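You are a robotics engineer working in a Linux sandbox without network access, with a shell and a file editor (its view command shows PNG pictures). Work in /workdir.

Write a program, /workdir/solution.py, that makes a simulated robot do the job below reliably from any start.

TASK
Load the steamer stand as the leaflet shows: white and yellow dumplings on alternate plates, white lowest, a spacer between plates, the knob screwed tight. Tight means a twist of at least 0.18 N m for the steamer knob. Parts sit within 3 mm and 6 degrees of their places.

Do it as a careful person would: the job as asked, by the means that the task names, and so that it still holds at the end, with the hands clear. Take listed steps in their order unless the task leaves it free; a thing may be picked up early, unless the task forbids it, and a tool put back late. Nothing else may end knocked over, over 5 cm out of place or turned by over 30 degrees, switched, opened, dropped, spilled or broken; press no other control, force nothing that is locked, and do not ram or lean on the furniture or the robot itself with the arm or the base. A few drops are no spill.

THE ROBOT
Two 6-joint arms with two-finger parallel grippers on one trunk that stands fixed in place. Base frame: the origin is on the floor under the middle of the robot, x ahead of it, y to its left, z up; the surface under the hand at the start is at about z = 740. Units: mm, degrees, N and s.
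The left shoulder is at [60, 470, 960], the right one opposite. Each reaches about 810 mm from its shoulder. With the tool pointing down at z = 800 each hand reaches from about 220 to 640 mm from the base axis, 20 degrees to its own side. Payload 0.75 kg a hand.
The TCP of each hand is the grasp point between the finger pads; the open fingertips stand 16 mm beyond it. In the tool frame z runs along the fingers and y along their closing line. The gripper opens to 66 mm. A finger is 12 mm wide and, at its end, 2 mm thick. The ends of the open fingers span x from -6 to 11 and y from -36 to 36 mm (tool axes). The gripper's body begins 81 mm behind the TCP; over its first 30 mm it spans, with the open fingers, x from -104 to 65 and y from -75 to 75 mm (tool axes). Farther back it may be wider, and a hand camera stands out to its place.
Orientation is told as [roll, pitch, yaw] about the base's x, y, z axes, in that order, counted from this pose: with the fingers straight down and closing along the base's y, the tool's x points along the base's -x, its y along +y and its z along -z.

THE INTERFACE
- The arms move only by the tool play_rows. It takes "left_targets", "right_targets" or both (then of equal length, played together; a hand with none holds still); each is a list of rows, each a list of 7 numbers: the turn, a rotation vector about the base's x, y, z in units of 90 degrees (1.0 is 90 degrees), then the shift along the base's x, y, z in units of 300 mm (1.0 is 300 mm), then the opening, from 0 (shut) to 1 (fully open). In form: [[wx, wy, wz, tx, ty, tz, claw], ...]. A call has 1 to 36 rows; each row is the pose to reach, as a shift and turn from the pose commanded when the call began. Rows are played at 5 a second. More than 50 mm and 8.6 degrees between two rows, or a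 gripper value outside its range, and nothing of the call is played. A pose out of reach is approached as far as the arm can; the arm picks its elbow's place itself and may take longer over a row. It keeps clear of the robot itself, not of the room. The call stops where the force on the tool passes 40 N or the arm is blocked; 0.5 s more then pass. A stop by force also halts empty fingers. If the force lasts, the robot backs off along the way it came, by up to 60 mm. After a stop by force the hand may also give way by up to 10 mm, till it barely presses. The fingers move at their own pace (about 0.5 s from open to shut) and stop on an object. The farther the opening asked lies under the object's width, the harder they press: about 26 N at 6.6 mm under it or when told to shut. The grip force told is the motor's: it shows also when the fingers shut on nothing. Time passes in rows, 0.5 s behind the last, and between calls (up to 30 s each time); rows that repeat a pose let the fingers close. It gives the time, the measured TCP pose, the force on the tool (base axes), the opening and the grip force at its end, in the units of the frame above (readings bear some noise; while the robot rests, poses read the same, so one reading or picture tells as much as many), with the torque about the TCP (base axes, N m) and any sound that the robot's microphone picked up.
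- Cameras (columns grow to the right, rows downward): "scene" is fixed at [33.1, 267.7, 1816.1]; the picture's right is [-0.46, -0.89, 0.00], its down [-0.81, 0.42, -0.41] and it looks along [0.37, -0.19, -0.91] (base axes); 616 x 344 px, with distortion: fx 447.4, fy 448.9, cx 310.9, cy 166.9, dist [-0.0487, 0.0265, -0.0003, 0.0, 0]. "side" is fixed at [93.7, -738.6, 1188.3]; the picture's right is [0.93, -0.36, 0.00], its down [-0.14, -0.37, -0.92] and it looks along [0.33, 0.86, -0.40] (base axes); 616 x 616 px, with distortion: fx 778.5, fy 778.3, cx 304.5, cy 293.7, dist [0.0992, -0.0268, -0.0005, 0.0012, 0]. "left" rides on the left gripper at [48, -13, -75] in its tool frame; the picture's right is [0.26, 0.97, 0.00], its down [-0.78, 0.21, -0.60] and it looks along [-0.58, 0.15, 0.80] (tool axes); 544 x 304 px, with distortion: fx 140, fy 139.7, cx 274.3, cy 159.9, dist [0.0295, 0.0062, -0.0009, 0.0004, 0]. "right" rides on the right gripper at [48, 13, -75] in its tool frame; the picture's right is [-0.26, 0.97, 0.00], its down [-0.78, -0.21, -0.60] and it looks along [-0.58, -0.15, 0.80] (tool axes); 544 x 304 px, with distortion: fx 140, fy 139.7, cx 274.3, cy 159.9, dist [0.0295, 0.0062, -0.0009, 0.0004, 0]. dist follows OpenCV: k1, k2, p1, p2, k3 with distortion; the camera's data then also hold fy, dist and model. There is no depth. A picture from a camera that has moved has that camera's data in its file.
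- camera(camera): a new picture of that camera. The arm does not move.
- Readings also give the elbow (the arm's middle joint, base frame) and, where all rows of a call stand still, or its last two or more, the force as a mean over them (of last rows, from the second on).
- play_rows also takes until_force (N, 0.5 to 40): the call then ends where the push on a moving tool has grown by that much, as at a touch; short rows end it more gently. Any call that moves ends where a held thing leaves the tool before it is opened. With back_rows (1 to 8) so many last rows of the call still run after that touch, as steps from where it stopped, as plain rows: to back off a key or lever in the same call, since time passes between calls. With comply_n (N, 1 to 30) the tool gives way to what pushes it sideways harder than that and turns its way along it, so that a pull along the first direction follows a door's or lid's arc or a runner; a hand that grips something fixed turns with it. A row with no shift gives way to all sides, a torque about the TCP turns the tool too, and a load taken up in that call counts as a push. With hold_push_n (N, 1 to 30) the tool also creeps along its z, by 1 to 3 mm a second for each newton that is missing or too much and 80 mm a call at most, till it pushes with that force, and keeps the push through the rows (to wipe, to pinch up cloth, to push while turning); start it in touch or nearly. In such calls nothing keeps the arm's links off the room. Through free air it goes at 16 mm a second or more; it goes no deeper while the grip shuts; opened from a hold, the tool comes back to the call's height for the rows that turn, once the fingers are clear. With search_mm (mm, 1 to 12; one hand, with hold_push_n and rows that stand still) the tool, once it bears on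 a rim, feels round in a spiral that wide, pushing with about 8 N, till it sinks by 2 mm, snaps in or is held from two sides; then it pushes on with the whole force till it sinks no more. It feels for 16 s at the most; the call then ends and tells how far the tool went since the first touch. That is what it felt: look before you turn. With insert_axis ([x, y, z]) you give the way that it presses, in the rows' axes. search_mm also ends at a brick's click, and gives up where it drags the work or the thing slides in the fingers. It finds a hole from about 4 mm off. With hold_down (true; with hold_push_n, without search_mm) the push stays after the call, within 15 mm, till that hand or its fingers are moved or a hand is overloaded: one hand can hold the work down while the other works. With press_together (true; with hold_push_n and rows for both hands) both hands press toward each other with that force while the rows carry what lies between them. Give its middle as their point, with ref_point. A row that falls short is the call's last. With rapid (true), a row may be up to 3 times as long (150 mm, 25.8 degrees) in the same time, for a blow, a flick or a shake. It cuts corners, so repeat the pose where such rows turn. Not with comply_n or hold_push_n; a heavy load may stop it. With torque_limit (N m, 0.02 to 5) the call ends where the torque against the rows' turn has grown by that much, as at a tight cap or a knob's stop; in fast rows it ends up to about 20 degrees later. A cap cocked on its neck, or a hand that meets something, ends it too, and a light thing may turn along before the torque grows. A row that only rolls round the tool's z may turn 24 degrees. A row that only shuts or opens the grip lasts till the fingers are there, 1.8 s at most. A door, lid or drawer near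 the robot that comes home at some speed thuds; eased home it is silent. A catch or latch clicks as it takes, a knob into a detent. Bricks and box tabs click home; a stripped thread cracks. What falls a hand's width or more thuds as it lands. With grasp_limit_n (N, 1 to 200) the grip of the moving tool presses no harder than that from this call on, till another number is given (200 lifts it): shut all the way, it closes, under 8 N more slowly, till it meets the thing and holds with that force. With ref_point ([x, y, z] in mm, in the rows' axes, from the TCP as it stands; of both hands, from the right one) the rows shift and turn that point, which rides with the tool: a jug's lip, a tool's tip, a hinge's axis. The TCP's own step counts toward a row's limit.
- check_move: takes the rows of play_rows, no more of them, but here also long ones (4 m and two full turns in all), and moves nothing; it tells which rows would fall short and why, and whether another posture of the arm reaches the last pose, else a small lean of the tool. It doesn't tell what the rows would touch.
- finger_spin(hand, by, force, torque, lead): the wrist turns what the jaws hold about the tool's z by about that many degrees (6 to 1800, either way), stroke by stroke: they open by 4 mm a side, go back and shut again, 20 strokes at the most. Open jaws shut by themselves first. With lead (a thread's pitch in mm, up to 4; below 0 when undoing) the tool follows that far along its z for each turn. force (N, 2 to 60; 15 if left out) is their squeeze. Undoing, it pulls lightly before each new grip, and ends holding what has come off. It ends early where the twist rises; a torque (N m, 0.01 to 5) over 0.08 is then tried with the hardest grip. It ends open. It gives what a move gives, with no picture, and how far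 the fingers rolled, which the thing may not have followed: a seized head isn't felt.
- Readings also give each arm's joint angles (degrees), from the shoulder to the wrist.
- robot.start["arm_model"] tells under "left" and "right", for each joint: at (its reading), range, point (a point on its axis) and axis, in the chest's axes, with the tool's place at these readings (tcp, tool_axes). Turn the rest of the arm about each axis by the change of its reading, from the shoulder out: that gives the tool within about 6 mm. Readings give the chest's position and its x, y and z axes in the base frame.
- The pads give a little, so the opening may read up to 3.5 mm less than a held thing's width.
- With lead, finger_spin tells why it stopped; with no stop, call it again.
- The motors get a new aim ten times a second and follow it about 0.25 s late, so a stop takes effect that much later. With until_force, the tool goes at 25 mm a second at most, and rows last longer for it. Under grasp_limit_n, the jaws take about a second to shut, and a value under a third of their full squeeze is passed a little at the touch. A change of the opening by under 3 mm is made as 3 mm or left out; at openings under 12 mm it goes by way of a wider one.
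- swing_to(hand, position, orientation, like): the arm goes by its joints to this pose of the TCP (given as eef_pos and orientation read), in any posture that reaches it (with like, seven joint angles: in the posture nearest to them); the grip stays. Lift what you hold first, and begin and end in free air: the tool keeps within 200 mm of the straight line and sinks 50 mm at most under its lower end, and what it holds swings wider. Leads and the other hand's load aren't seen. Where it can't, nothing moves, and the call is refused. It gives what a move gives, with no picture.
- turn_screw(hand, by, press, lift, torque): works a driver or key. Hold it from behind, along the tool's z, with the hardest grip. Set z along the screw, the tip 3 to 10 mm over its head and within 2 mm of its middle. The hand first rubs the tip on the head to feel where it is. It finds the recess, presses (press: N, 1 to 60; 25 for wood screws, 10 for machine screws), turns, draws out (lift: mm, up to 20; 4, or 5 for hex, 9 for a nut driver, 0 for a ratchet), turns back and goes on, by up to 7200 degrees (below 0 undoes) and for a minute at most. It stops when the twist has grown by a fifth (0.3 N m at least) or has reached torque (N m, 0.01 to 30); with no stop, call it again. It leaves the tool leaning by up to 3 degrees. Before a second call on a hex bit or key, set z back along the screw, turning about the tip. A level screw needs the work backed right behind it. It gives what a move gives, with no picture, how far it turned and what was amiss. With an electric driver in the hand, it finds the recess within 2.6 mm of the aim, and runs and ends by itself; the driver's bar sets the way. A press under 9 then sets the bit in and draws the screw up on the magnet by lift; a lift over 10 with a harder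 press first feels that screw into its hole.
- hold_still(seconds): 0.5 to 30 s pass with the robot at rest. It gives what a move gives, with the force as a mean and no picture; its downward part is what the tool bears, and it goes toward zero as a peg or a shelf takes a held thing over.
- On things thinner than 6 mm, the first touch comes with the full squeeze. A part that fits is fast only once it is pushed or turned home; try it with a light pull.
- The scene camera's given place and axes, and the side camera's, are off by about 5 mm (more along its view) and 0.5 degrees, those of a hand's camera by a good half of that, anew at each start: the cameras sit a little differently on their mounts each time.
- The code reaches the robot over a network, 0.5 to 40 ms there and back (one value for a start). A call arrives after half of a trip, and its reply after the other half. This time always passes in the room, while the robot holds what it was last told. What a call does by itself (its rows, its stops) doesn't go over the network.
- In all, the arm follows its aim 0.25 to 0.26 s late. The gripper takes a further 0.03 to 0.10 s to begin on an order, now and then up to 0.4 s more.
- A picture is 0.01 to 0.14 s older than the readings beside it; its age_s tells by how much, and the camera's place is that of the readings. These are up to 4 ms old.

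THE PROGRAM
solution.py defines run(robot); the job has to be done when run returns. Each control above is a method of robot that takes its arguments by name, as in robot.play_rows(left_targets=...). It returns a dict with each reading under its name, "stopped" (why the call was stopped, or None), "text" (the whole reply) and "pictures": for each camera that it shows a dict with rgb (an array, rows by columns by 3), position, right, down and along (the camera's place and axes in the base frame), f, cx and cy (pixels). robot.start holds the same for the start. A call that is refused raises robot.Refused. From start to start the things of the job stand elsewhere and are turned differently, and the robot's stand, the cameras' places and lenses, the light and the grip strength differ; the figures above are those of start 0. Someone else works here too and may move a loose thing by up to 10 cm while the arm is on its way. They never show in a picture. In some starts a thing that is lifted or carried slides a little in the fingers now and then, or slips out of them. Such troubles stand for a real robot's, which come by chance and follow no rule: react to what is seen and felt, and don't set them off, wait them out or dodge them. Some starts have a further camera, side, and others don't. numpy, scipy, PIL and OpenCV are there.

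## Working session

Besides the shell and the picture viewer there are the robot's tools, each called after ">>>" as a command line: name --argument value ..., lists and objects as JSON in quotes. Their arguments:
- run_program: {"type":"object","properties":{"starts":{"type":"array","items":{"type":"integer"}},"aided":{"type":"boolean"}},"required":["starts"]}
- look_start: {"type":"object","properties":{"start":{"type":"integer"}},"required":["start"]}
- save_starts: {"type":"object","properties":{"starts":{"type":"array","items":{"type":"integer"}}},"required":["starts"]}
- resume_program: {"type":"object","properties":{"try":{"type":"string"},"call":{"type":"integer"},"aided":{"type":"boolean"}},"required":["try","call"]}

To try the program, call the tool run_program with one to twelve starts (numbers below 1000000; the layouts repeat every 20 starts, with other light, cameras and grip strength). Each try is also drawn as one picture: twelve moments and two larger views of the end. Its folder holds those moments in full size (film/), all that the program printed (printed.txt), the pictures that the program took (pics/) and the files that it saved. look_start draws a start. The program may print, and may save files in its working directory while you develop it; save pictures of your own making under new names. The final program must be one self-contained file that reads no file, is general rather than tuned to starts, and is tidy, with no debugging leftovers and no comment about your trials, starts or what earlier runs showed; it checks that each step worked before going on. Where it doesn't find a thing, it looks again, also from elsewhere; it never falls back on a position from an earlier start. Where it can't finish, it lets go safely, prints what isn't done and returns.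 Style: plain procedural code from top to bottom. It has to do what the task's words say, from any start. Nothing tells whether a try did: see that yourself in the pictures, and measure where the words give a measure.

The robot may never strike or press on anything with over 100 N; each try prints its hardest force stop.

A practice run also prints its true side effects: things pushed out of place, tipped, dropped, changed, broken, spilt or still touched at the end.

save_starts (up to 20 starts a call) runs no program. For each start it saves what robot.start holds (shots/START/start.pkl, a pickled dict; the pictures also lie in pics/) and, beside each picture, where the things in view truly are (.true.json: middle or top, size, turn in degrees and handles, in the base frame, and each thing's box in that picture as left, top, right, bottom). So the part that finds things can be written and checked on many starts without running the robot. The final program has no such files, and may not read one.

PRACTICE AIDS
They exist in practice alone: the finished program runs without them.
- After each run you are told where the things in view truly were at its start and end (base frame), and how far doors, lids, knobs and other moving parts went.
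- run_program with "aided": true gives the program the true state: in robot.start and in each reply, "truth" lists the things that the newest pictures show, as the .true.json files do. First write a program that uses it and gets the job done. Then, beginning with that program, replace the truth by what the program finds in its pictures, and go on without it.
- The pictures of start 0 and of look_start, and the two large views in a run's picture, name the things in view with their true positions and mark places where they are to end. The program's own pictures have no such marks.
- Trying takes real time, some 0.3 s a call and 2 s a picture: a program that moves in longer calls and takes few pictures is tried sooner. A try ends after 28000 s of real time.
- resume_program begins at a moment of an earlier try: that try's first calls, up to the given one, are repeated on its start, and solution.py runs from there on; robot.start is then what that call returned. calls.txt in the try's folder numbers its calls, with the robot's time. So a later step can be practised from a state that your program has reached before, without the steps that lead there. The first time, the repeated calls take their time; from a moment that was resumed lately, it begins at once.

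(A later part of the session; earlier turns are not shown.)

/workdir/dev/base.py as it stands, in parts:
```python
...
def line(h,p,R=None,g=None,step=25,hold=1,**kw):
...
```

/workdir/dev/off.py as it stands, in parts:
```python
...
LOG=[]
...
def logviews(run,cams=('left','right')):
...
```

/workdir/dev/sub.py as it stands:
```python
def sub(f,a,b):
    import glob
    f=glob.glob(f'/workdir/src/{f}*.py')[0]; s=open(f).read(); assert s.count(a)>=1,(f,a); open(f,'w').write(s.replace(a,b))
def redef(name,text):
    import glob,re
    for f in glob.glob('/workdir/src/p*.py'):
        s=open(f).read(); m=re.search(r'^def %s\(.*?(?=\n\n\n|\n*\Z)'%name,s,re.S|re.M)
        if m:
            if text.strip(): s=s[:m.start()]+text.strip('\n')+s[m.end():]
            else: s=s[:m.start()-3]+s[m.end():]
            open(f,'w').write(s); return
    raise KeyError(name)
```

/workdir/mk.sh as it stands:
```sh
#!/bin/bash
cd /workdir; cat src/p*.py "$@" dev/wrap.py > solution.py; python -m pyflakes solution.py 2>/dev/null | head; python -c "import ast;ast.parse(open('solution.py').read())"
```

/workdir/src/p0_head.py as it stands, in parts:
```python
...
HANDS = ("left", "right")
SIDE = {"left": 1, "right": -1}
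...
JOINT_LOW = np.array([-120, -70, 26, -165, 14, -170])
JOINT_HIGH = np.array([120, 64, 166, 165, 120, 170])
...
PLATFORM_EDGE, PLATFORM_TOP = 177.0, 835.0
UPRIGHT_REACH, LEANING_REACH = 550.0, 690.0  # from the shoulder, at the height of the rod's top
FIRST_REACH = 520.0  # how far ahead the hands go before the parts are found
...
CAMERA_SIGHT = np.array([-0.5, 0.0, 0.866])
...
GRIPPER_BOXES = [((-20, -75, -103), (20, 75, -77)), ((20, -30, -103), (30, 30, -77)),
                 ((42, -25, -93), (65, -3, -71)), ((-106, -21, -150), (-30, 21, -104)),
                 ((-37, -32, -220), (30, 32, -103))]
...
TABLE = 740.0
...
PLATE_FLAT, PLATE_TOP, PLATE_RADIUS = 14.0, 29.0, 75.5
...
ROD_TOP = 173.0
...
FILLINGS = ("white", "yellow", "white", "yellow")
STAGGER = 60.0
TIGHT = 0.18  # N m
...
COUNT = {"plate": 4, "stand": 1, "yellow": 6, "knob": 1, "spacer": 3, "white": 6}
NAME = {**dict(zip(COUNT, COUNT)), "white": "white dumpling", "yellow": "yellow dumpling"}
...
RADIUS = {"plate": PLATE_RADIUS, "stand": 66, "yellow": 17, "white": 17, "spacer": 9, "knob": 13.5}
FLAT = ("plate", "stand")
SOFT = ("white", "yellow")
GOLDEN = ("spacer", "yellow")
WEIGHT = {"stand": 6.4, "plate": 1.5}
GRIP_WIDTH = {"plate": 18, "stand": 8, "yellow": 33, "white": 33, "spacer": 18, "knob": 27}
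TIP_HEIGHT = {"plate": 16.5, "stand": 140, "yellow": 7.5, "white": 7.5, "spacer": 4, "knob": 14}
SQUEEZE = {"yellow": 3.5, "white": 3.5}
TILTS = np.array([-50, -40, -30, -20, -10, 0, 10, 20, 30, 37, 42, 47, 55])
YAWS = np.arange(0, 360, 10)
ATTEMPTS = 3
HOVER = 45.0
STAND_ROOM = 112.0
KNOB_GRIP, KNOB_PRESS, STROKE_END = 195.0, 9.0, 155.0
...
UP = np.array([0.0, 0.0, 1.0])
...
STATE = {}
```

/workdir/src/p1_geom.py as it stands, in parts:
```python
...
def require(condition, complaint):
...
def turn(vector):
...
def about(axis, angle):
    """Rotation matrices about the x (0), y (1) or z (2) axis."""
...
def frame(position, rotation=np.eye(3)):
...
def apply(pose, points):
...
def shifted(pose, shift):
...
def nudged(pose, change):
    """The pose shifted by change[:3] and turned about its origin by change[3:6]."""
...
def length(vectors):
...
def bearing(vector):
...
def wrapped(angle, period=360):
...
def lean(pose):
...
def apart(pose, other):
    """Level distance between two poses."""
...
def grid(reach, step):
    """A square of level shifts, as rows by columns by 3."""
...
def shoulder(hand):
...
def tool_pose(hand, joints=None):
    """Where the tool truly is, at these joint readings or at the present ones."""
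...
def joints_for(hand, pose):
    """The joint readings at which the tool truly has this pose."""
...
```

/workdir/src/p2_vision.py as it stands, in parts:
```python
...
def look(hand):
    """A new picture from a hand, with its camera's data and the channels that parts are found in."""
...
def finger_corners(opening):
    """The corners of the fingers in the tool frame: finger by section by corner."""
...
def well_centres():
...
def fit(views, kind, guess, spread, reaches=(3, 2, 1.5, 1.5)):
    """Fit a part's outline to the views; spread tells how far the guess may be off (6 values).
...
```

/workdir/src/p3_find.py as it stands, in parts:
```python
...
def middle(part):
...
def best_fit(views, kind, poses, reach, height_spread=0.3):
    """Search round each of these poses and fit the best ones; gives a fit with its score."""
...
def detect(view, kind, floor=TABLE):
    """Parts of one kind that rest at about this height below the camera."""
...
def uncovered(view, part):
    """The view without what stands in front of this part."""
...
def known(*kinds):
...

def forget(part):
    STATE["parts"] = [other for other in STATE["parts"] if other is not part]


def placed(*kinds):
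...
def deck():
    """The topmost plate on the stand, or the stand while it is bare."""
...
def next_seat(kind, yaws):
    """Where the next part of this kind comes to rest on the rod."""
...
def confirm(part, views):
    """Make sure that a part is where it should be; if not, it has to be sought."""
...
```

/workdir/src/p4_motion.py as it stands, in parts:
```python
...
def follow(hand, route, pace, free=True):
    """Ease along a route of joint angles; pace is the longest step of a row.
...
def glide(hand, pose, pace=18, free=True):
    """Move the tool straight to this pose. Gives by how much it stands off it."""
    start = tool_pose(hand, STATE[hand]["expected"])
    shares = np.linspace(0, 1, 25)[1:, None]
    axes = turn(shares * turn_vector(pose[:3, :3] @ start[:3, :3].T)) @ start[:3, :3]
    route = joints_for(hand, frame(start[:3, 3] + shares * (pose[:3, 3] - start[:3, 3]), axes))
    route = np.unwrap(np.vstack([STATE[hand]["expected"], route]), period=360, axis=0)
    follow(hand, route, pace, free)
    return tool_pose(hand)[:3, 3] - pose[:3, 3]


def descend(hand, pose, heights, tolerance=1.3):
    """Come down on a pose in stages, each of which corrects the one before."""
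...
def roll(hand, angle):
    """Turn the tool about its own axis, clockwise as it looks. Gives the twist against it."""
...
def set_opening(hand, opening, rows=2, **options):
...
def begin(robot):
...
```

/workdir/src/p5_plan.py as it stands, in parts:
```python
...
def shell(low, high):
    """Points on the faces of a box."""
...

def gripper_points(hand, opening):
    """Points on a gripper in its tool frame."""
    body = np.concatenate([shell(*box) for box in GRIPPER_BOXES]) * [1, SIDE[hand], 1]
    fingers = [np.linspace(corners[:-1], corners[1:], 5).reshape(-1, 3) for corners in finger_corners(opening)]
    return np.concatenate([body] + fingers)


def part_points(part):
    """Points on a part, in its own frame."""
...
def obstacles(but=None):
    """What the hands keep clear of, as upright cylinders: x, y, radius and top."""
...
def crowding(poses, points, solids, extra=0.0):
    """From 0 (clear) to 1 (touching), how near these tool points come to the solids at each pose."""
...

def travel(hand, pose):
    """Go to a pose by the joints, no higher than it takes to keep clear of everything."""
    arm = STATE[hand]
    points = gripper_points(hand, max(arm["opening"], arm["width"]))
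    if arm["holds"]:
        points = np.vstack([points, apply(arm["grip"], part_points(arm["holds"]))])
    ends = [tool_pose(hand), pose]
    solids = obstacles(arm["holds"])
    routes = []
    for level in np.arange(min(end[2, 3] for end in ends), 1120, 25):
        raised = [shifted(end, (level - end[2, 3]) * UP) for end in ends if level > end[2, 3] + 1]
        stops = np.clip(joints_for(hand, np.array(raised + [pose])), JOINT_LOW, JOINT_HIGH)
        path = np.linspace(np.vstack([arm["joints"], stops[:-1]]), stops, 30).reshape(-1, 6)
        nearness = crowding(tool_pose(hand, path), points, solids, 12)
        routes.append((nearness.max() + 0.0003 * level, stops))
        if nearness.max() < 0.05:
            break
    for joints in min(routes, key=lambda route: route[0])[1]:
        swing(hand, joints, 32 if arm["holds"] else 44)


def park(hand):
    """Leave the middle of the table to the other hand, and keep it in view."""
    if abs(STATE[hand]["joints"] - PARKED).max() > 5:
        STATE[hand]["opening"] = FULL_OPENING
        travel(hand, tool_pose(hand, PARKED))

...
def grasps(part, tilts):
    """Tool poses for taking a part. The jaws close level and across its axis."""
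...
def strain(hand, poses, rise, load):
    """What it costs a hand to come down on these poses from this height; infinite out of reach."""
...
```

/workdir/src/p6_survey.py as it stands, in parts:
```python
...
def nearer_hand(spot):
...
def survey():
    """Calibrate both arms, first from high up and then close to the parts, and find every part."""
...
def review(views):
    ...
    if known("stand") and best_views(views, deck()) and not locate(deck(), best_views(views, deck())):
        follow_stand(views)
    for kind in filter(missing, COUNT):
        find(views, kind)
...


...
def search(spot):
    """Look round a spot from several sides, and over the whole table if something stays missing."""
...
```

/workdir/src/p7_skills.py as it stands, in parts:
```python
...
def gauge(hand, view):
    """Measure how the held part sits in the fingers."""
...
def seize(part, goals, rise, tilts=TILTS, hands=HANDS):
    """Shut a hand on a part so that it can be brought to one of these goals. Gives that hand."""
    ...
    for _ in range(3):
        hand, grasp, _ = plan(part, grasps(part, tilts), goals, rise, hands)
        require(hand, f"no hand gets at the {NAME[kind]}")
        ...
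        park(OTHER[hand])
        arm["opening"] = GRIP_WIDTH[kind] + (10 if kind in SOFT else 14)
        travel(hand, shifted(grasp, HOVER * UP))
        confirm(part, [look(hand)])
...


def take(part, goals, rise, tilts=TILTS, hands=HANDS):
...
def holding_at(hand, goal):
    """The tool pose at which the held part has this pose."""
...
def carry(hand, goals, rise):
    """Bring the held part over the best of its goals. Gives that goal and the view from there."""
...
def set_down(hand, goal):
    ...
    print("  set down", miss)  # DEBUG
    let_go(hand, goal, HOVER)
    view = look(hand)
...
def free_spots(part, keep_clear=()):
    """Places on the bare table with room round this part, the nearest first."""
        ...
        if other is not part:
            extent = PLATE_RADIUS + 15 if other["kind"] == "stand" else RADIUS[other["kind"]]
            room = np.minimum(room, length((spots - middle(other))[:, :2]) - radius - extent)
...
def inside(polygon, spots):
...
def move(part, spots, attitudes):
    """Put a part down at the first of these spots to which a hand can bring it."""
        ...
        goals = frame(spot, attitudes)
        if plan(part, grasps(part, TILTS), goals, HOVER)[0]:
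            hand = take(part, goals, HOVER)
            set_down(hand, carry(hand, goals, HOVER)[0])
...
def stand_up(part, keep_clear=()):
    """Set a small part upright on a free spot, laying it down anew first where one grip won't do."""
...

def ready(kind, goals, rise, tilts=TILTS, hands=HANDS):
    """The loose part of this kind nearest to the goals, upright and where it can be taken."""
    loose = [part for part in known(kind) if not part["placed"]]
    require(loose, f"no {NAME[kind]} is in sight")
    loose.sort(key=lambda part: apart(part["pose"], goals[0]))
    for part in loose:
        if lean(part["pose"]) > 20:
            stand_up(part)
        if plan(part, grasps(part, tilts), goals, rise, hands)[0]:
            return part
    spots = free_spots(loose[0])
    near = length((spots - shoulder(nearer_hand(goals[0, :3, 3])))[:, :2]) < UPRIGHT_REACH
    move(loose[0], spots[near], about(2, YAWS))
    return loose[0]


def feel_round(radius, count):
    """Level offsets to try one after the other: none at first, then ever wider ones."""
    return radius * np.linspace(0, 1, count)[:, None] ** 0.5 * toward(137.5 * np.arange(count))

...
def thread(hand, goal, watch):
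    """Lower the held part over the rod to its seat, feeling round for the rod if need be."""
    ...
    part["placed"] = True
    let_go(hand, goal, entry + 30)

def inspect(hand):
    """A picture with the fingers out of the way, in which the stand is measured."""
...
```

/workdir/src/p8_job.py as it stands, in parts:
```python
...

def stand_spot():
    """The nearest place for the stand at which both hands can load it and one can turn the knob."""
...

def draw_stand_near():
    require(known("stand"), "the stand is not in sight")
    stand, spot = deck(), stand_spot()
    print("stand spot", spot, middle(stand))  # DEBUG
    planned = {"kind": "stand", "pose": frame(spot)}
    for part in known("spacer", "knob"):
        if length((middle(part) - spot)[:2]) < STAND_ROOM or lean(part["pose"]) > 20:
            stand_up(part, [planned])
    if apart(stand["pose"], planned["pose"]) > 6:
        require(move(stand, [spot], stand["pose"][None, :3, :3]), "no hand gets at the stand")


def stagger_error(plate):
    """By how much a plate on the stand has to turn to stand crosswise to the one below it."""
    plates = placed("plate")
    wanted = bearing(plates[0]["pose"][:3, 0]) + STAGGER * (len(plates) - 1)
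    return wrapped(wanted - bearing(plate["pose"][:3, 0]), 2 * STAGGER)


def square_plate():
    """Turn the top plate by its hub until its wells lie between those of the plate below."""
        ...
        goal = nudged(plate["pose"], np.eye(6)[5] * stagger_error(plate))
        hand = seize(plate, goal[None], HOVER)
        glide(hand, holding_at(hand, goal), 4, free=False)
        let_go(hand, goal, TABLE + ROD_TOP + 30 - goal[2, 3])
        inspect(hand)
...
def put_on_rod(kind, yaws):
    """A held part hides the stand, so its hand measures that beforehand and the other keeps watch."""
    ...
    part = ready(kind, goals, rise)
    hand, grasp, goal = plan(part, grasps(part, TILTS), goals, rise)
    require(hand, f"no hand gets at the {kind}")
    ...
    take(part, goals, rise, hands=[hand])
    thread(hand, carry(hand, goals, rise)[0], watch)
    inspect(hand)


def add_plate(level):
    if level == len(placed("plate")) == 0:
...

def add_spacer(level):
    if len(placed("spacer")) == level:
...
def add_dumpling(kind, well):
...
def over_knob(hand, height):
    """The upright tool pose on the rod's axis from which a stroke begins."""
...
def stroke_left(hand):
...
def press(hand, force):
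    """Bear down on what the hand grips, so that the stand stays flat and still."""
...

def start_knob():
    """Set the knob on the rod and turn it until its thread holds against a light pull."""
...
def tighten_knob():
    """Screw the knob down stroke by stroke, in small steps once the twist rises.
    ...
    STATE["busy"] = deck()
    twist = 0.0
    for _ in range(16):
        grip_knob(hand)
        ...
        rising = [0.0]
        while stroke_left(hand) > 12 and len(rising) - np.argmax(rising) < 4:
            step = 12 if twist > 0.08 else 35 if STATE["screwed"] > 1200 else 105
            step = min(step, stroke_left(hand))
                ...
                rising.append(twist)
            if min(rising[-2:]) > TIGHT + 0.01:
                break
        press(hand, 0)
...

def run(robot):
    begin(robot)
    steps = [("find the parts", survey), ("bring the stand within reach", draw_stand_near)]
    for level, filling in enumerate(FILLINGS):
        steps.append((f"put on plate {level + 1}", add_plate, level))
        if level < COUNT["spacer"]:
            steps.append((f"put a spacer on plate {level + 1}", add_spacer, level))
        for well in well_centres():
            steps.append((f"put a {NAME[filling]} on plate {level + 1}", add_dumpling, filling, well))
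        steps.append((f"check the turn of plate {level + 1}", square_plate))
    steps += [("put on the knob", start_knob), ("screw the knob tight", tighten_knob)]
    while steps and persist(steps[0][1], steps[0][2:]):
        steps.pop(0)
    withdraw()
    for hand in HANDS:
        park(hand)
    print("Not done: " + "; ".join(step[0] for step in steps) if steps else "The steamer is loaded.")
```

```bash
cd /workdir && grep -B4 -A3 "slipped" runs/020_start23/trace.txt | cut -c1-110; cat > /tmp/e.py <<'E'
import sys; sys.path.insert(0,'dev')
from sub import *
sub('p0','TILTS = np.array([-50, -40, -30, -20, -10, 0, 10, 20, 30, 37, 42, 47, 55])','TILTS = np.array([0, 10, 20, 30, 37, 42, 47])\nANY_TILTS = np.r_[-50:0:10, TILTS]')
sub('p0','"stand": 140,','"stand": 65,')
sub('p0','WEIGHT = {"stand": 6.4, "plate": 1.5}','WEIGHT = {"plate": 1.5}')
sub('p0','550.0, 690.0','540.0, 690.0')
sub('p0','STAND_ROOM = 112.0','STAND_ROOM = {"spacer": 112.0, "knob": 128.0}')
sub('p4','''    route = np.unwrap(np.vstack([STATE[hand]["expected"], route]), period=360, axis=0)
    follow(hand, route, pace, free)''','''    route = np.unwrap(np.vstack([STATE[hand]["expected"], route]), period=360, axis=0)
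    route[1:] = np.clip(route[1:], JOINT_LOW - 3, JOINT_HIGH + 3)
    follow(hand, route, pace, free)''')
redef('swing','')
redef('travel','''
def travel(hand, pose):
    """Go up, across by the joints and down to a pose, no higher than it takes to keep clear of everything."""
    arm = STATE[hand]
    points = gripper_points(hand, arm["opening"], arm["width"], (arm["opening"] + arm["width"]) / 2)
    if arm["holds"]:
        points = np.vstack([points, apply(arm["grip"], part_points(arm["holds"]))])
    ends = np.array([tool_pose(hand), pose])
    solids = obstacles(arm["holds"])
    routes = []
    for level in np.arange(ends[:, 2, 3].min(), max(ends[:, 2, 3].max() + 1, TABLE + 340), 20):
        rises = np.maximum(level - ends[:, 2, 3], 0)
        stops = np.clip(joints_for(hand, shifted(ends, np.outer(rises, UP))), JOINT_LOW, JOINT_HIGH)
        stops[0, 5] = arm["joints"][5] + wrapped(stops[0, 5] - arm["joints"][5])
        nearness = crowding(tool_pose(hand, np.linspace(*stops, 40)), points, solids, 12).max()
        routes.append((nearness + 0.001 * level, rises, stops))
        if nearness < 0.1:
            break
    _, rises, stops = min(routes, key=lambda route: route[0])
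    pace = 32 if arm["holds"] else 44
    if rises[0] > 5:
        glide(hand, tool_pose(hand, stops[0]), pace)
    follow(hand, [arm["expected"], stops[1]], pace)
    if rises[1] > 5:
        glide(hand, pose, pace)
''')
redef('gripper_points','''
def gripper_points(hand, *openings):
    """Points on a gripper in its tool frame, with the fingers at each of these openings."""
    body = np.concatenate([shell(*box) for box in GRIPPER_BOXES]) * [1, SIDE[hand], 1]
    fingers = [np.linspace(corners[:-1], corners[1:], 5).reshape(-1, 3)
               for opening in openings for corners in finger_corners(opening)]
    return np.concatenate([body] + fingers)
''')
redef('plan','''
def headroom(part):
    """How far above its grasp a hand is clear of a part, and of the rod if the part is on the stand."""
    on_stand = part["placed"] and part["kind"] not in SOFT or part["kind"] == "stand"
    return TABLE + ROD_TOP + 25 - part["pose"][2, 3] - TIP_HEIGHT[part["kind"]] if on_stand else HOVER


def plan(part, picks, goals, rise, hands=HANDS):
    """The best way to bring a part to one of its goals: hand, tool pose at the pick, goal and cost."""
    places = goals @ np.linalg.inv(part["pose"]) @ picks[:, None]
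    solids, load = obstacles(part), WEIGHT.get(part["kind"], 0.0)
    best = (None, None, None, np.inf)
    for hand in hands:
        held = bool(STATE[hand]["holds"])
        pick_cost, pick_roll = strain(hand, picks[:, None], headroom(part), load)
        place_cost, place_roll = strain(hand, places, rise, load)
        # The camera measures best what lies straight below it.
        slant = 1 + picks[:, None, 2, :3] @ CAMERA_SIGHT
        costs = (0 if held else pick_cost) + place_cost + 2 * slant
        costs += abs(pick_roll - place_roll) / 400 + abs(pick_roll - STATE[hand]["joints"][5]) / 2000
        points = gripper_points(hand, GRIP_WIDTH[part["kind"]] + 12)
        crowded = {}
        for i, j in zip(*np.unravel_index(np.argsort(costs, None), costs.shape)):
            cost = costs[i, j]
            if cost >= best[3]:
                break
            for pose in [shifted(places[i, j], 5 * UP)] if held else [picks[i], places[i, j]]:
                key = (pose + 0.0012).round(2).tobytes()
                if key not in crowded:
                    crowded[key] = crowding([pose], points, solids)[0]
                cost += 4 * crowded[key] if crowded[key] < (0.8 if held else 0.5) else np.inf
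            if cost < best[3]:
                best = (hand, picks[i], goals[j], cost)
    return best
''')
sub('p7','hand, grasp, _ = plan(part, grasps(part, tilts), goals, rise, hands)','hand, grasp = plan(part, grasps(part, tilts), goals, rise, hands)[:2]')
sub('p8','hand, grasp, goal = plan(part, grasps(part, TILTS), goals, rise)','hand, grasp, goal, _ = plan(part, grasps(part, TILTS), goals, rise)')
sub('p7','''arm["opening"] = GRIP_WIDTH[kind] + (10 if kind in SOFT else 14)
        travel(hand, shifted(grasp, HOVER * UP))''','''arm["opening"] = GRIP_WIDTH[kind] + (10 if kind in SOFT else 28 if kind in FLAT else 14)
        travel(hand, shifted(grasp, headroom(part) * UP))''')
sub('p7','''        if plan(part, grasps(part, TILTS), goals, HOVER)[0]:
            hand = take(part, goals, HOVER)''','''        if plan(part, grasps(part, ANY_TILTS), goals, HOVER)[0]:
            hand = take(part, goals, HOVER, ANY_TILTS)''')
redef('ready','''
def ready(kind, goals, rise, tilts=TILTS, hands=HANDS):
    """A loose part of this kind near the goals, upright and where it can be taken."""
    loose = [part for part in known(kind) if not part["placed"]]
    require(loose, f"no {NAME[kind]} is in sight")
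    loose.sort(key=lambda part: apart(part["pose"], goals[0]))
    costs = []
    for part in loose[:3]:
        if lean(part["pose"]) > 20:
            stand_up(part)
        costs.append(plan(part, grasps(part, tilts), goals, rise, hands)[3])
        if costs[-1] < 1.5 or apart(part["pose"], deck()["pose"]) < PLATE_RADIUS:
            break
    if min(costs) == np.inf:
        spots = free_spots(loose[0])
        near = length((spots - shoulder(nearer_hand(goals[0, :3, 3])))[:, :2]) < UPRIGHT_REACH
        move(loose[0], spots[near], about(2, YAWS))
    return loose[np.argmin(costs)]
''')
sub('p7','''    let_go(hand, goal, entry + 30)''','''    let_go(hand, goal)''')
sub('p7','''    let_go(hand, goal, HOVER)''','''    let_go(hand, goal)''')
sub('p8','''let_go(hand, goal, TABLE + ROD_TOP + 30 - goal[2, 3])''','''let_go(hand, goal)''')
sub('p8','''seize(plate, goal[None], HOVER)''','''seize(plate, goal[None], headroom(plate))''')
redef('let_go','''
def let_go(hand, goal):
    arm = STATE[hand]
    part = arm["holds"]
    part["pose"] = goal
    arm.update(holds=None, load=0.0)
    set_opening(hand, GRIP_WIDTH[part["kind"]] + (5 if part["kind"] in SOFT else 14), 3)
    glide(hand, shifted(tool_pose(hand), max(headroom(part), HOVER) * UP), 25)
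''')
sub('p7','''            extent = PLATE_RADIUS + 15 if other["kind"] == "stand" else RADIUS[other["kind"]]''','''            extent = PLATE_RADIUS + 20 if other["kind"] == "stand" else RADIUS[other["kind"]]''')
redef('stand_spot','''
def reach_excess(spots):
    """By how much the stand would be too far there for both hands to load it and one to turn the knob."""
    reaches = [length((spots - shoulder(hand))[..., :2]) for hand in HANDS]
    return np.maximum(np.min(reaches, 0) - UPRIGHT_REACH, np.max(reaches, 0) - LEANING_REACH)


def stand_spot():
    """The nearest place within reach to which the stand can be drawn in a straight line."""
    start = np.r_[middle(deck())[:2], TABLE]
    spots = start + grid(250, 5).reshape(-1, 3)
    excess = [reach_excess(spots), RADIUS["stand"] - inside(STATE["table"], spots)]
    for places, radius in ((spots, PLATE_RADIUS + 8), ((spots + start) / 2, RADIUS["stand"])):
        excess.append(radius + inside(STATE["tray"], places))
        excess += [radius + PLATE_RADIUS + 7 - apart(frame(places), plate["pose"]) for plate in loose("plate")]
    costs = length(spots - start) + 30 * np.maximum(excess, 0).sum(0)
    costs += 120 * (length((spots - shoulder(nearer_hand(STATE["tray"].mean(0))))[:, :2]) > UPRIGHT_REACH + 15)
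    for part in loose(*STAND_ROOM):
        costs += 60 * (apart(frame(spots), part["pose"]) < STAND_ROOM[part["kind"]])
    return spots[costs.argmin()]
''')
redef('draw_stand_near','''
def draw_stand_near():
    """Clear the small parts out of the stand's way and slide it over the table."""
    top = deck()
    shift = (stand_spot() - middle(top)) * [1, 1, 0]
    print("stand shift", shift, middle(top))  # DEBUG
    way = [{"kind": "stand", "pose": shifted(top["pose"], share * shift)} for share in (1, 0.7, 0.4)]
    for part in loose(*STAND_ROOM):
        gaps = [apart(part["pose"], stop["pose"]) for stop in way]
        if gaps[0] < STAND_ROOM[part["kind"]] or min(gaps) < RADIUS["stand"] + 28 or lean(part["pose"]) > 20:
            stand_up(part, way)
    if length(shift) > 12:
        goal = way[0]["pose"]
        hand = seize(top, goal[None], headroom(top), TILTS[-1:], [nearer_hand(goal[:3, 3])])
        glide(hand, holding_at(hand, goal), 8, free=False)
        shift_stand(goal)
        let_go(hand, goal)
        inspect(hand)
''')
redef('follow_stand','''
def shift_stand(pose):
    """Take it that the stand's top now has this pose, and that all that is on the stand went along."""
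    top = deck()
    before = frame(np.r_[known("stand")[0]["pose"][:2, 3], pose[2, 3]], about(2, bearing(top["pose"][:3, 0])))
    for part in known("stand") + placed(*COUNT):
        part["pose"] = pose if part is top else pose @ np.linalg.inv(before) @ part["pose"]


def follow_stand(views):
    """Find the stand again after it has been shifted."""
    top = deck()
    found = [part for view in views for part in detect(view, top["kind"], top["pose"][2, 3])
             if apart(part["pose"], top["pose"]) < 130]
    require(found, "the stand is not in sight")
    shift_stand(max(found, key=lambda part: part["score"])["pose"])
''')
sub('p3','''def forget(part):''','''def loose(*kinds):
    return [part for part in known(*kinds) if not part["placed"]]


def forget(part):''')
sub('p7','''    loose = [part for part in known(kind) if not part["placed"]]
    require(loose, f"no {NAME[kind]} is in sight")
    loose.sort(key=lambda part: apart(part["pose"], goals[0]))
''','''    parts = sorted(loose(kind), key=lambda part: apart(part["pose"], goals[0]))
    require(parts, f"no {NAME[kind]} is in sight")
''')
sub('p7','loose[','parts[')
redef('start_knob','''
def plate_depth(hand):
    """How far below a hand's camera the top plate is seen to lie."""
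    view = uncovered(look(hand), deck())
    found = fit([view], "plate", deck()["pose"], [3, 3, 6, 2, 2, 5], (5, 3, 2, 1.5))
    print("  depth", len(LOG) - 1, found["pose"][:3, 3], found["share"])  # DEBUG
    return view["pose"][2, 3] - found["pose"][2, 3]


def start_knob():
    """Set the knob on the rod and turn it until its thread holds against a light pull."""
    if placed("knob"):
        return
    hand = nearer_hand(middle(deck()))
    arm, goals, upright = STATE[hand], next_seat("knob", YAWS), np.zeros(1)
    knob = ready("knob", goals, 18, upright, [hand])
    take(knob, goals, 18, upright, [hand])
    for aside in feel_round(2.5, 6):
        travel(hand, over_knob(hand, KNOB_GRIP + 28))
        view = look(hand)
        gauge(hand, view)
        require(length(arm["grip"][:2, 3]) < 3.5 and lean(arm["grip"]) > 174, "the knob sits askew in the fingers")
        confirm(deck(), [view])
        place = over_knob(hand, KNOB_GRIP)
        place = shifted(place, (next_seat("knob", 0) - place @ arm["grip"])[:3, 3] + aside)
        descend(hand, place, (15, 8), 0.7)
        miss = glide(hand, shifted(place, -3 * UP), 3, free=False)
        print("  knob on", miss, arm["grip"][:3, 3])  # DEBUG
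        press(hand, 4)
        print("  pressed", (tool_pose(hand) - place)[:3, 3])  # DEBUG
        knob["placed"] = True
        roll(hand, stroke_left(hand))
        lowest, depth = tool_pose(hand), plate_depth(hand)
        print("  rolled", (tool_pose(hand) - place)[:3, 3])  # DEBUG
        arm["load"] = 0.0
        miss = glide(hand, shifted(lowest, 6 * UP), 4, free=False)
        print("  pull", miss)  # DEBUG
        knob["placed"] = plate_depth(hand) - depth < 2.5
        if knob["placed"]:
            glide(hand, lowest, 4, free=False)
            knob["pose"], arm["holds"] = next_seat("knob", 0), None
            set_opening(hand, GRIP_WIDTH["knob"] + 16)
            return
        glide(hand, shifted(lowest, 25 * UP), 6)
    raise RuntimeError("the knob does not take the thread")
''')
sub('p8','''            step = 12 if twist > 0.08 else 35 if STATE["screwed"] > 1200 else 105''','''            step = 8 if twist > 0.08 else 24 if STATE["screwed"] > 1400 else 105''')
sub('p8','''len(rising) - np.argmax(rising) < 4''','''len(rising) - np.argmax(rising) < 6''')
sub('p8','''            if min(rising[-2:]) > TIGHT + 0.01:
                break''','''            tight = twist > 1.45 * TIGHT or min(rising[-2:]) > 1.15 * TIGHT''')
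sub('p8','''while stroke_left(hand) > 12 and''','''while not tight and stroke_left(hand) > 8 and''')
sub('p8','''        if min(rising[-2:]) > TIGHT + 0.01:
            return''','''        if tight:
            return''')
sub('p8','''    twist = 0.0
''','''    twist, tight = 0.0, False
''')
E
python3 /tmp/e.py && ./mk.sh && python3 - <<'E'
exec(open('dev/off.py').read())
L,V=logviews('020_start24')
for v in V:
    if v['call'] in (662,675):
        STATE.update(v['st']['full']); u=uncovered(v,deck())
        f=fit([u],'plate',deck()['pose'],[3,3,6,2,2,5],(5,3,2,1.5)); print(f['pose'][:3,3],lean(f['pose']),f['share'],bearing(f['pose'][:3,0]))
E
```

```text
  locate 54 right stand [406.11  -2.3  739.8 ] [-0.02  0.23] yaw 0.0 score 0.52 share 0.72
  width 7.7
  gauge 61 [-0.1   0.2   1.14] [0.02 0.18 0.03] share 0.65 0.65 width 7.7
  [call 62 play_rows stopped: stopped in row 3 (right hand): the held thing left the tool; the commanded pose 
Mishap: the stand slipped out of the fingers.
  find stand (403,-28,745)0.69
stand spot [398.02 -38.55 740.  ] [403.02 -28.55 745.92]
== take stand 75 right head 20 tilt 37
[436.61 -73.51 875.56] 0.6170626883185509 0.9390243902439024 -10.007015366589993
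[435.97 -75.55 878.15] 4.65305600279176 0.2857142857142857 -8.183308831923604
```

```bash
cd /workdir && cat > /tmp/e.py <<'E'
import sys; sys.path.insert(0,'dev')
from sub import *
sub('p7','GRIP_WIDTH[kind] + (10 if kind in SOFT else 28 if kind in FLAT else 14)','GAPE[kind]')
sub('p7','GRIP_WIDTH[part["kind"]] + (5 if part["kind"] in SOFT else 14)','GAPE[part["kind"]] - 5 * (part["kind"] in SOFT)')
sub('p8','GRIP_WIDTH["knob"] + 16','GAPE["knob"]')
sub('p5','GRIP_WIDTH[part["kind"]] + 12','GAPE[part["kind"]]')
sub('p0','TIP_HEIGHT = ','GAPE = {"plate": 32, "stand": 32, "yellow": 43, "white": 43, "spacer": 32, "knob": 42}\nTIP_HEIGHT = ')
sub('p8','''        lowest, depth =''','''        confirm(deck(), [look(hand)])
        lowest, depth =''')
redef('square_plate','''
def square_plate(tolerance):
    """Turn the top plate by its hub until its wells lie between those of the plate below."""
    plate = deck()
    for _ in range(3):
        if abs(stagger_error(plate)) < tolerance:
            return
        print("stagger", stagger_error(plate))  # DEBUG
        hand = seize(plate, plate["pose"][None], headroom(plate))
        goal = nudged(plate["pose"], np.eye(6)[5] * stagger_error(plate))
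        glide(hand, holding_at(hand, goal), 4, free=False)
        let_go(hand, goal)
        inspect(hand)
    require(abs(stagger_error(plate)) < 4.5, "the plate does not stay turned as it should")
''')
redef('add_plate','')
redef('add_spacer','')
redef('persist','''
def load_steamer():
    """Do what is still to be done, in the leaflet's order."""
    require(known("stand"), "the stand is not in sight")
    if not placed("plate") or reach_excess(middle(deck())) > 25:
        draw_stand_near()
    for level in range(max(len(placed("plate")) - 1, 0), len(FILLINGS)):
        if not placed("plate"):
            put_on_rod("plate", YAWS)
        elif len(placed("plate")) == level:
            put_on_rod("plate", bearing(placed("plate")[0]["pose"][:3, 0]) + STAGGER * (level + np.array([0, 2, 4])))
        if len(placed(*SOFT)) == 3 * level:
            square_plate(2.0)
        if len(placed("spacer")) == level < COUNT["spacer"]:
            put_on_rod("spacer", YAWS)
        for well in well_centres():
            add_dumpling(FILLINGS[level], well)
        square_plate(4.0)
    if not placed("knob"):
        start_knob()
    tighten_knob()


def attempt(*steps):
    """Take these steps in turn. Tells whether all of them went well."""
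    try:
        for step in steps:
            step()
    except (RuntimeError, STATE["robot"].Refused) as mishap:
        print(f"Mishap: {mishap}.")
        return False
    return True


def look_around():
    if "table" in STATE:
        search(middle(STATE["busy"]))
    else:
        survey()
    if known("stand"):
        STATE["busy"] = deck()


def clear_hands():
    for hand in HANDS:
        park(hand)
''')
sub('p8','''    if placed("knob"):
        return
    hand = nearer''','''    hand = nearer''')
redef('run','''
def run(robot):
    begin(robot)
    setbacks, done = [], False
    while not done and setbacks.count(len(placed(*COUNT))) < ATTEMPTS:
        done = attempt(withdraw, look_around, load_steamer)
        setbacks.append(len(placed(*COUNT)))
    for _ in range(3):
        if attempt(withdraw, clear_hands):
            break
    if done:
        print("The steamer is loaded and its knob is tight.")
    else:
        left = [f"{COUNT[kind] - len(placed(kind))} x {NAME[kind]}" for kind in COUNT if kind != "stand"]
        print("Not done: the knob is not tight. Still to go on the stand: " + ", ".join(left))
''')
sub('p0','ATTEMPTS = 3','ATTEMPTS = 4')
sub('p8','''    thread(hand, carry(hand, goals, rise)[0], watch)
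    inspect(hand)''','''    thread(hand, carry(hand, goals, rise)[0], watch)
    view = inspect(hand)
    print("  seen %s %.2f" % (kind, best_fit([view], kind, [part["pose"]], 2)["score"]))  # DEBUG''')
E
python3 /tmp/e.py && ./mk.sh
```

```text
(no output)
```

>>> run_program --starts '[20,21,22,29,30,37]'

```text
start 20: the program ran to its end; ended at 1052 s after 646 calls; force stops 0; side effects: none; picture: runs/021_start20/film.png
truly, at the start (base frame, mm): steamer stand middle [384.0, 64.0, 826.0], turned -95.0 degrees; steamer plate middle [266.0, 275.0, 754.0], turned -90.0 degrees; white dumpling middle [351.0, -130.0, 759.0], turned 5.0 degrees; white dumpling middle [330.0, -186.0, 759.0], turned 31.0 degrees; white dumpling middle [308.0, -239.0, 759.0], turned -72.0 degrees; brass spacer middle [286.0, 122.0, 750.0], turned -115.0 degrees; steamer plate middle [457.0, 266.0, 754.0], turned -60.0 degrees; yellow dumpling middle [457.0, -170.0, 759.0], turned -18.0 degrees; yellow dumpling middle [437.0, -223.0, 759.0], turned -177.0 degrees; yellow dumpling middle [417.0, -279.0, 759.0], turned 103.0 degrees; brass spacer middle [272.0, 78.0, 750.0], turned -75.0 degrees; steamer plate middle [258.0, 474.0, 754.0], turned -40.0 degrees; white dumpling middle [404.0, -151.0, 759.0], turned -142.0 degrees; white dumpling middle [383.0, -203.0, 759.0], turned -8.0 degrees; white dumpling middle [363.0, -257.0, 759.0], turned 32.0 degrees; brass spacer middle [308.0, -52.0, 750.0], turned -90.0 degrees
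truly, at the end (base frame, mm): steamer stand middle [384.0, 63.0, 826.0], turned -95.0 degrees; steamer plate middle [384.0, 64.0, 805.0], turned -169.0 degrees; white dumpling middle [423.0, 48.0, 768.0], turned -48.0 degrees; white dumpling middle [349.0, 37.0, 768.0], turned 100.0 degrees; white dumpling middle [351.0, 38.0, 852.0], turned -121.0 degrees; brass spacer middle [384.0, 63.0, 788.0], turned -97.0 degrees; steamer plate middle [384.0, 63.0, 763.0], turned -113.0 degrees; yellow dumpling middle [393.0, 21.0, 810.0], turned 36.0 degrees; yellow dumpling middle [370.0, 7.0, 824.0], turned 45.0 degrees; yellow dumpling middle [420.0, 90.0, 894.0], turned -166.0 degrees; brass spacer middle [384.0, 64.0, 830.0], turned -92.0 degrees; steamer plate middle [385.0, 64.0, 847.0], turned 7.0 degrees; white dumpling middle [379.0, 105.0, 768.0], turned -104.0 degrees; white dumpling middle [379.0, 107.0, 852.0], turned 6.0 degrees; white dumpling middle [423.0, 48.0, 852.0], turned -27.0 degrees; brass spacer middle [385.0, 63.0, 872.0], turned -134.0 degrees
Mishap: the yellow dumpling slipped out of the fingers.
Mishap: no yellow dumpling is in sight.
Mishap: no yellow dumpling is in sight.
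Mishap: no yellow dumpling is in sight.
Mishap: no yellow dumpling is in sight.
Not done: the knob is not tight. Still to go on the stand: 0 x plate, 0 x yellow dumpling, 1 x knob, 0 x space
calls 647 pics 157 cpu 130

start 21: the program ran to its end; ended at 875 s after 520 calls; force stops 0; side effects: none; picture: runs/021_start21/film.png
truly, at the start (base frame, mm): steamer stand middle [471.0, 15.0, 826.0], turned -74.0 degrees; steamer plate middle [308.0, 213.0, 754.0], turned -85.0 degrees; white dumpling middle [326.0, -208.0, 759.0], turned 31.0 degrees; white dumpling middle [333.0, -268.0, 759.0], turned 57.0 degrees; white dumpling middle [337.0, -324.0, 759.0], turned -45.0 degrees; brass spacer middle [324.0, -8.0, 750.0], turned -126.0 degrees; steamer plate middle [508.0, 229.0, 754.0], turned -71.0 degrees; yellow dumpling middle [438.0, -196.0, 759.0], turned 9.0 degrees; yellow dumpling middle [445.0, -252.0, 759.0], turned -150.0 degrees; yellow dumpling middle [452.0, -311.0, 759.0], turned 129.0 degrees; brass spacer middle [278.0, 60.0, 750.0], turned -67.0 degrees; steamer plate middle [316.0, 405.0, 754.0], turned -40.0 degrees; white dumpling middle [382.0, -203.0, 759.0], turned -115.0 degrees; white dumpling middle [388.0, -259.0, 759.0], turned 19.0 degrees; white dumpling middle [394.0, -316.0, 759.0], turned 59.0 degrees; brass spacer middle [269.0, 20.0, 750.0], turned -89.0 degrees
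truly, at the end (base frame, mm): steamer stand middle [418.0, -68.0, 826.0], turned -65.0 degrees; steamer plate middle [399.0, 186.0, 754.0], turned -88.0 degrees; white dumpling middle [428.0, -27.0, 768.0], turned 71.0 degrees; white dumpling middle [428.0, -25.0, 852.0], turned 5.0 degrees; white dumpling middle [450.0, -96.0, 852.0], turned -91.0 degrees; brass spacer middle [418.0, -68.0, 830.0], turned -86.0 degrees; steamer plate middle [419.0, -68.0, 763.0], turned -133.0 degrees; yellow dumpling middle [387.0, -39.0, 810.0], turned 30.0 degrees; yellow dumpling middle [445.0, -252.0, 759.0], turned -150.0 degrees; yellow dumpling middle [452.0, -311.0, 759.0], turned 129.0 degrees; brass spacer middle [419.0, -69.0, 872.0], turned -83.0 degrees; steamer plate middle [418.0, -69.0, 805.0], turned 46.0 degrees; white dumpling middle [450.0, -96.0, 768.0], turned -147.0 degrees; white dumpling middle [377.0, -79.0, 768.0], turned 58.0 degrees; white dumpling middle [377.0, -83.0, 852.0], turned 48.0 degrees; brass spacer middle [419.0, -69.0, 788.0], turned -90.0 degrees
Mishap: the plate is not where it should be.
Mishap: no white dumpling is in sight.
Mishap: no white dumpling is in sight.
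Mishap: no white dumpling is in sight.
Not done: the knob is not tight. Still to go on the stand: 1 x plate, 3 x yellow dumpling, 1 x knob, 0 x space
calls 521 pics 129 cpu 155

start 22: the program ran to its end; ended at 1464 s after 810 calls; force stops 0; side effects: none; picture: runs/021_start22/film.png
truly, at the start (base frame, mm): steamer stand middle [516.0, 1.0, 826.0], turned -98.0 degrees; steamer plate middle [366.0, 225.0, 754.0], turned -90.0 degrees; white dumpling middle [351.0, -174.0, 759.0], turned 19.0 degrees; white dumpling middle [345.0, -233.0, 759.0], turned 46.0 degrees; white dumpling middle [338.0, -290.0, 759.0], turned -57.0 degrees; brass spacer middle [285.0, 110.0, 750.0], turned -59.0 degrees; steamer plate middle [569.0, 211.0, 754.0], turned -72.0 degrees; yellow dumpling middle [463.0, -185.0, 759.0], turned -3.0 degrees; yellow dumpling middle [458.0, -241.0, 759.0], turned -162.0 degrees; yellow dumpling middle [453.0, -300.0, 759.0], turned 117.0 degrees; brass spacer middle [358.0, 76.0, 750.0], turned -88.0 degrees; steamer plate middle [366.0, 405.0, 754.0], turned -40.0 degrees; white dumpling middle [407.0, -180.0, 759.0], turned -127.0 degrees; white dumpling middle [401.0, -236.0, 759.0], turned 7.0 degrees; white dumpling middle [395.0, -293.0, 759.0], turned 47.0 degrees; brass spacer middle [393.0, -90.0, 750.0], turned 170.0 degrees
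truly, at the end (base frame, mm): steamer stand middle [410.0, -55.0, 826.0], turned -95.0 degrees; steamer plate middle [411.0, -55.0, 805.0], turned -161.0 degrees; white dumpling middle [396.0, -15.0, 768.0], turned 66.0 degrees; white dumpling middle [396.0, -15.0, 852.0], turned -2.0 degrees; white dumpling middle [382.0, -88.0, 852.0], turned -75.0 degrees; brass spacer middle [410.0, -56.0, 872.0], turned -76.0 degrees; steamer plate middle [410.0, -55.0, 763.0], turned -102.0 degrees; yellow dumpling middle [426.0, -100.0, 811.0], turned 8.0 degrees; yellow dumpling middle [422.0, -77.0, 820.0], turned -157.0 degrees; yellow dumpling middle [439.0, -25.0, 810.0], turned 124.0 degrees; brass spacer middle [410.0, -55.0, 830.0], turned -121.0 degrees; steamer plate middle [411.0, -55.0, 847.0], turned 20.0 degrees; white dumpling middle [452.0, -64.0, 768.0], turned -149.0 degrees; white dumpling middle [380.0, -86.0, 768.0], turned 47.0 degrees; white dumpling middle [454.0, -63.0, 852.0], turned 17.0 degrees; brass spacer middle [410.0, -55.0, 788.0], turned -111.0 degrees
Mishap: the yellow dumpling slipped out of the fingers.
Mishap: the yellow dumpling is not where it should be.
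Mishap: no yellow dumpling is in sight.
Mishap: no yellow dumpling is in sight.
Mishap: no yellow dumpling is in sight.
Mishap: no yellow dumpling is in sight.
Not done: the knob is not tight. Still to go on the stand: 0 x plate, 1 x yellow dumpling, 1 x knob, 0 x space
calls 811 pics 231 cpu 238

start 29: the program ran to its end; ended at 1313 s after 836 calls; force stops 0; side effects: none; picture: runs/021_start29/film.png
truly, at the start (base frame, mm): steamer stand middle [419.0, -40.0, 826.0], turned -98.0 degrees; steamer plate middle [308.0, 171.0, 754.0], turned -93.0 degrees; white dumpling middle [363.0, -259.0, 759.0], turned 14.0 degrees; white dumpling middle [352.0, -318.0, 759.0], turned 40.0 degrees; white dumpling middle [340.0, -373.0, 759.0], turned -62.0 degrees; brass spacer middle [245.0, 15.0, 750.0], turned -65.0 degrees; steamer plate middle [498.0, 175.0, 754.0], turned -65.0 degrees; yellow dumpling middle [474.0, -280.0, 759.0], turned -8.0 degrees; yellow dumpling middle [464.0, -335.0, 759.0], turned -167.0 degrees; yellow dumpling middle [454.0, -393.0, 759.0], turned 112.0 degrees; brass spacer middle [311.0, -24.0, 750.0], turned -105.0 degrees; steamer plate middle [316.0, 354.0, 754.0], turned -37.0 degrees; white dumpling middle [419.0, -270.0, 759.0], turned -132.0 degrees; white dumpling middle [408.0, -325.0, 759.0], turned 2.0 degrees; white dumpling middle [397.0, -381.0, 759.0], turned 42.0 degrees; brass spacer middle [340.0, -149.0, 750.0], turned 95.0 degrees
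truly, at the end (base frame, mm): steamer stand middle [405.0, -57.0, 826.0], turned -95.0 degrees; steamer plate middle [405.0, -57.0, 763.0], turned -36.0 degrees; white dumpling middle [363.0, -53.0, 768.0], turned 77.0 degrees; white dumpling middle [420.0, -96.0, 852.0], turned -3.0 degrees; white dumpling middle [363.0, -50.0, 852.0], turned 49.0 degrees; brass spacer middle [404.0, -57.0, 872.0], turned -16.0 degrees; steamer plate middle [405.0, -57.0, 805.0], turned -99.0 degrees; yellow dumpling middle [447.0, -64.0, 810.0], turned -11.0 degrees; yellow dumpling middle [378.0, -91.0, 810.0], turned -120.0 degrees; yellow dumpling middle [388.0, -17.0, 894.0], turned -160.0 degrees; brass spacer middle [405.0, -57.0, 830.0], turned -126.0 degrees; steamer plate middle [405.0, -57.0, 847.0], turned -159.0 degrees; white dumpling middle [421.0, -96.0, 768.0], turned -149.0 degrees; white dumpling middle [430.0, -24.0, 768.0], turned 40.0 degrees; white dumpling middle [431.0, -23.0, 852.0], turned -17.0 degrees; brass spacer middle [405.0, -57.0, 788.0], turned 85.0 degrees
Mishap: the hand is held up on its way down.
Mishap: the spacer is not where it should be.
The steamer is loaded and its knob is tight.
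calls 837 pics 189 cpu 174

start 30: the program ran to its end; ended at 481 s after 244 calls; force stops 0; side effects: none; picture: runs/021_start30/film.png
truly, at the start (base frame, mm): steamer stand middle [572.0, 56.0, 826.0], turned -89.0 degrees; steamer plate middle [416.0, 275.0, 754.0], turned -90.0 degrees; white dumpling middle [498.0, -120.0, 759.0], turned 15.0 degrees; white dumpling middle [487.0, -179.0, 759.0], turned 41.0 degrees; white dumpling middle [475.0, -234.0, 759.0], turned -62.0 degrees; brass spacer middle [339.0, 162.0, 750.0], turned -101.0 degrees; steamer plate middle [605.0, 241.0, 754.0], turned -66.0 degrees; yellow dumpling middle [609.0, -140.0, 759.0], turned -7.0 degrees; yellow dumpling middle [599.0, -196.0, 759.0], turned -167.0 degrees; yellow dumpling middle [589.0, -254.0, 759.0], turned 113.0 degrees; brass spacer middle [441.0, 122.0, 750.0], turned -91.0 degrees; steamer plate middle [413.0, 476.0, 754.0], turned -38.0 degrees; white dumpling middle [553.0, -131.0, 759.0], turned -132.0 degrees; white dumpling middle [542.0, -186.0, 759.0], turned 2.0 degrees; white dumpling middle [532.0, -242.0, 759.0], turned 42.0 degrees; brass spacer middle [368.0, 96.0, 750.0], turned -101.0 degrees
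truly, at the end (base frame, mm): steamer stand middle [452.0, 94.0, 826.0], turned -89.0 degrees; steamer plate middle [452.0, 94.0, 763.0], turned -131.0 degrees; white dumpling middle [498.0, -120.0, 759.0], turned 15.0 degrees; white dumpling middle [484.0, 65.0, 768.0], turned 9.0 degrees; white dumpling middle [475.0, -234.0, 759.0], turned -62.0 degrees; brass spacer middle [451.0, 94.0, 788.0], turned -142.0 degrees; steamer plate middle [605.0, 241.0, 754.0], turned -66.0 degrees; yellow dumpling middle [609.0, -140.0, 759.0], turned -7.0 degrees; yellow dumpling middle [599.0, -196.0, 759.0], turned -167.0 degrees; yellow dumpling middle [589.0, -254.0, 759.0], turned 113.0 degrees; brass spacer middle [471.0, -48.0, 750.0], turned -61.0 degrees; steamer plate middle [413.0, 476.0, 754.0], turned -38.0 degrees; white dumpling middle [553.0, -131.0, 759.0], turned -132.0 degrees; white dumpling middle [542.0, -186.0, 759.0], turned 2.0 degrees; white dumpling middle [532.0, -242.0, 759.0], turned 42.0 degrees; brass spacer middle [426.0, -114.0, 750.0], turned -152.0 degrees
Mishap: no hand gets at the white dumpling.
Mishap: no hand gets at the white dumpling.
Mishap: no hand gets at the white dumpling.
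Mishap: no hand gets at the white dumpling.
Not done: the knob is not tight. Still to go on the stand: 3 x plate, 6 x yellow dumpling, 1 x knob, 2 x space
calls 245 pics 70 cpu 94

start 37: the program ran to its end; ended at 679 s after 369 calls; force stops 0; side effects: none; picture: runs/021_start37/film.png
truly, at the start (base frame, mm): steamer stand middle [566.0, -9.0, 826.0], turned -89.0 degrees; steamer plate middle [416.0, 175.0, 754.0], turned -90.0 degrees; white dumpling middle [478.0, -149.0, 759.0], turned 27.0 degrees; white dumpling middle [480.0, -209.0, 759.0], turned 53.0 degrees; white dumpling middle [481.0, -265.0, 759.0], turned -49.0 degrees; brass spacer middle [462.0, -64.0, 750.0], turned -65.0 degrees; steamer plate middle [594.0, 171.0, 754.0], turned -70.0 degrees; yellow dumpling middle [591.0, -145.0, 759.0], turned 5.0 degrees; yellow dumpling middle [593.0, -201.0, 759.0], turned -155.0 degrees; yellow dumpling middle [596.0, -260.0, 759.0], turned 125.0 degrees; brass spacer middle [359.0, 19.0, 750.0], turned -61.0 degrees; steamer plate middle [416.0, 355.0, 754.0], turned -40.0 degrees; white dumpling middle [535.0, -148.0, 759.0], turned -119.0 degrees; white dumpling middle [536.0, -204.0, 759.0], turned 15.0 degrees; white dumpling middle [538.0, -261.0, 759.0], turned 55.0 degrees; brass spacer middle [452.0, 25.0, 750.0], turned -125.0 degrees
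truly, at the end (base frame, mm): steamer stand middle [420.0, -45.0, 826.0], turned -90.0 degrees; steamer plate middle [421.0, -45.0, 763.0], turned -142.0 degrees; white dumpling middle [446.0, -79.0, 768.0], turned 24.0 degrees; white dumpling middle [481.0, -208.0, 759.0], turned 53.0 degrees; white dumpling middle [481.0, -265.0, 759.0], turned -49.0 degrees; brass spacer middle [399.0, -180.0, 750.0], turned -4.0 degrees; steamer plate middle [594.0, 171.0, 754.0], turned -70.0 degrees; yellow dumpling middle [592.0, -145.0, 759.0], turned 5.0 degrees; yellow dumpling middle [594.0, -201.0, 759.0], turned -155.0 degrees; yellow dumpling middle [597.0, -260.0, 759.0], turned 125.0 degrees; brass spacer middle [420.0, -45.0, 788.0], turned -54.0 degrees; steamer plate middle [416.0, 355.0, 754.0], turned -40.0 degrees; white dumpling middle [413.0, -213.0, 755.0], turned -74.0 degrees; white dumpling middle [537.0, -204.0, 759.0], turned 15.0 degrees; white dumpling middle [538.0, -261.0, 759.0], turned 54.0 degrees; brass spacer middle [501.0, 103.0, 750.0], turned -125.0 degrees
Mishap: the spacer could not be set upright.
Mishap: the spacer is not where it should be.
Mishap: no hand gets at the white dumpling.
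Mishap: no hand gets at the white dumpling.
Mishap: no hand gets at the white dumpling.
Mishap: no hand gets at the white dumpling.
Not done: the knob is not tight. Still to go on the stand: 3 x plate, 6 x yellow dumpling, 1 x knob, 2 x space
calls 370 pics 103 cpu 162
```

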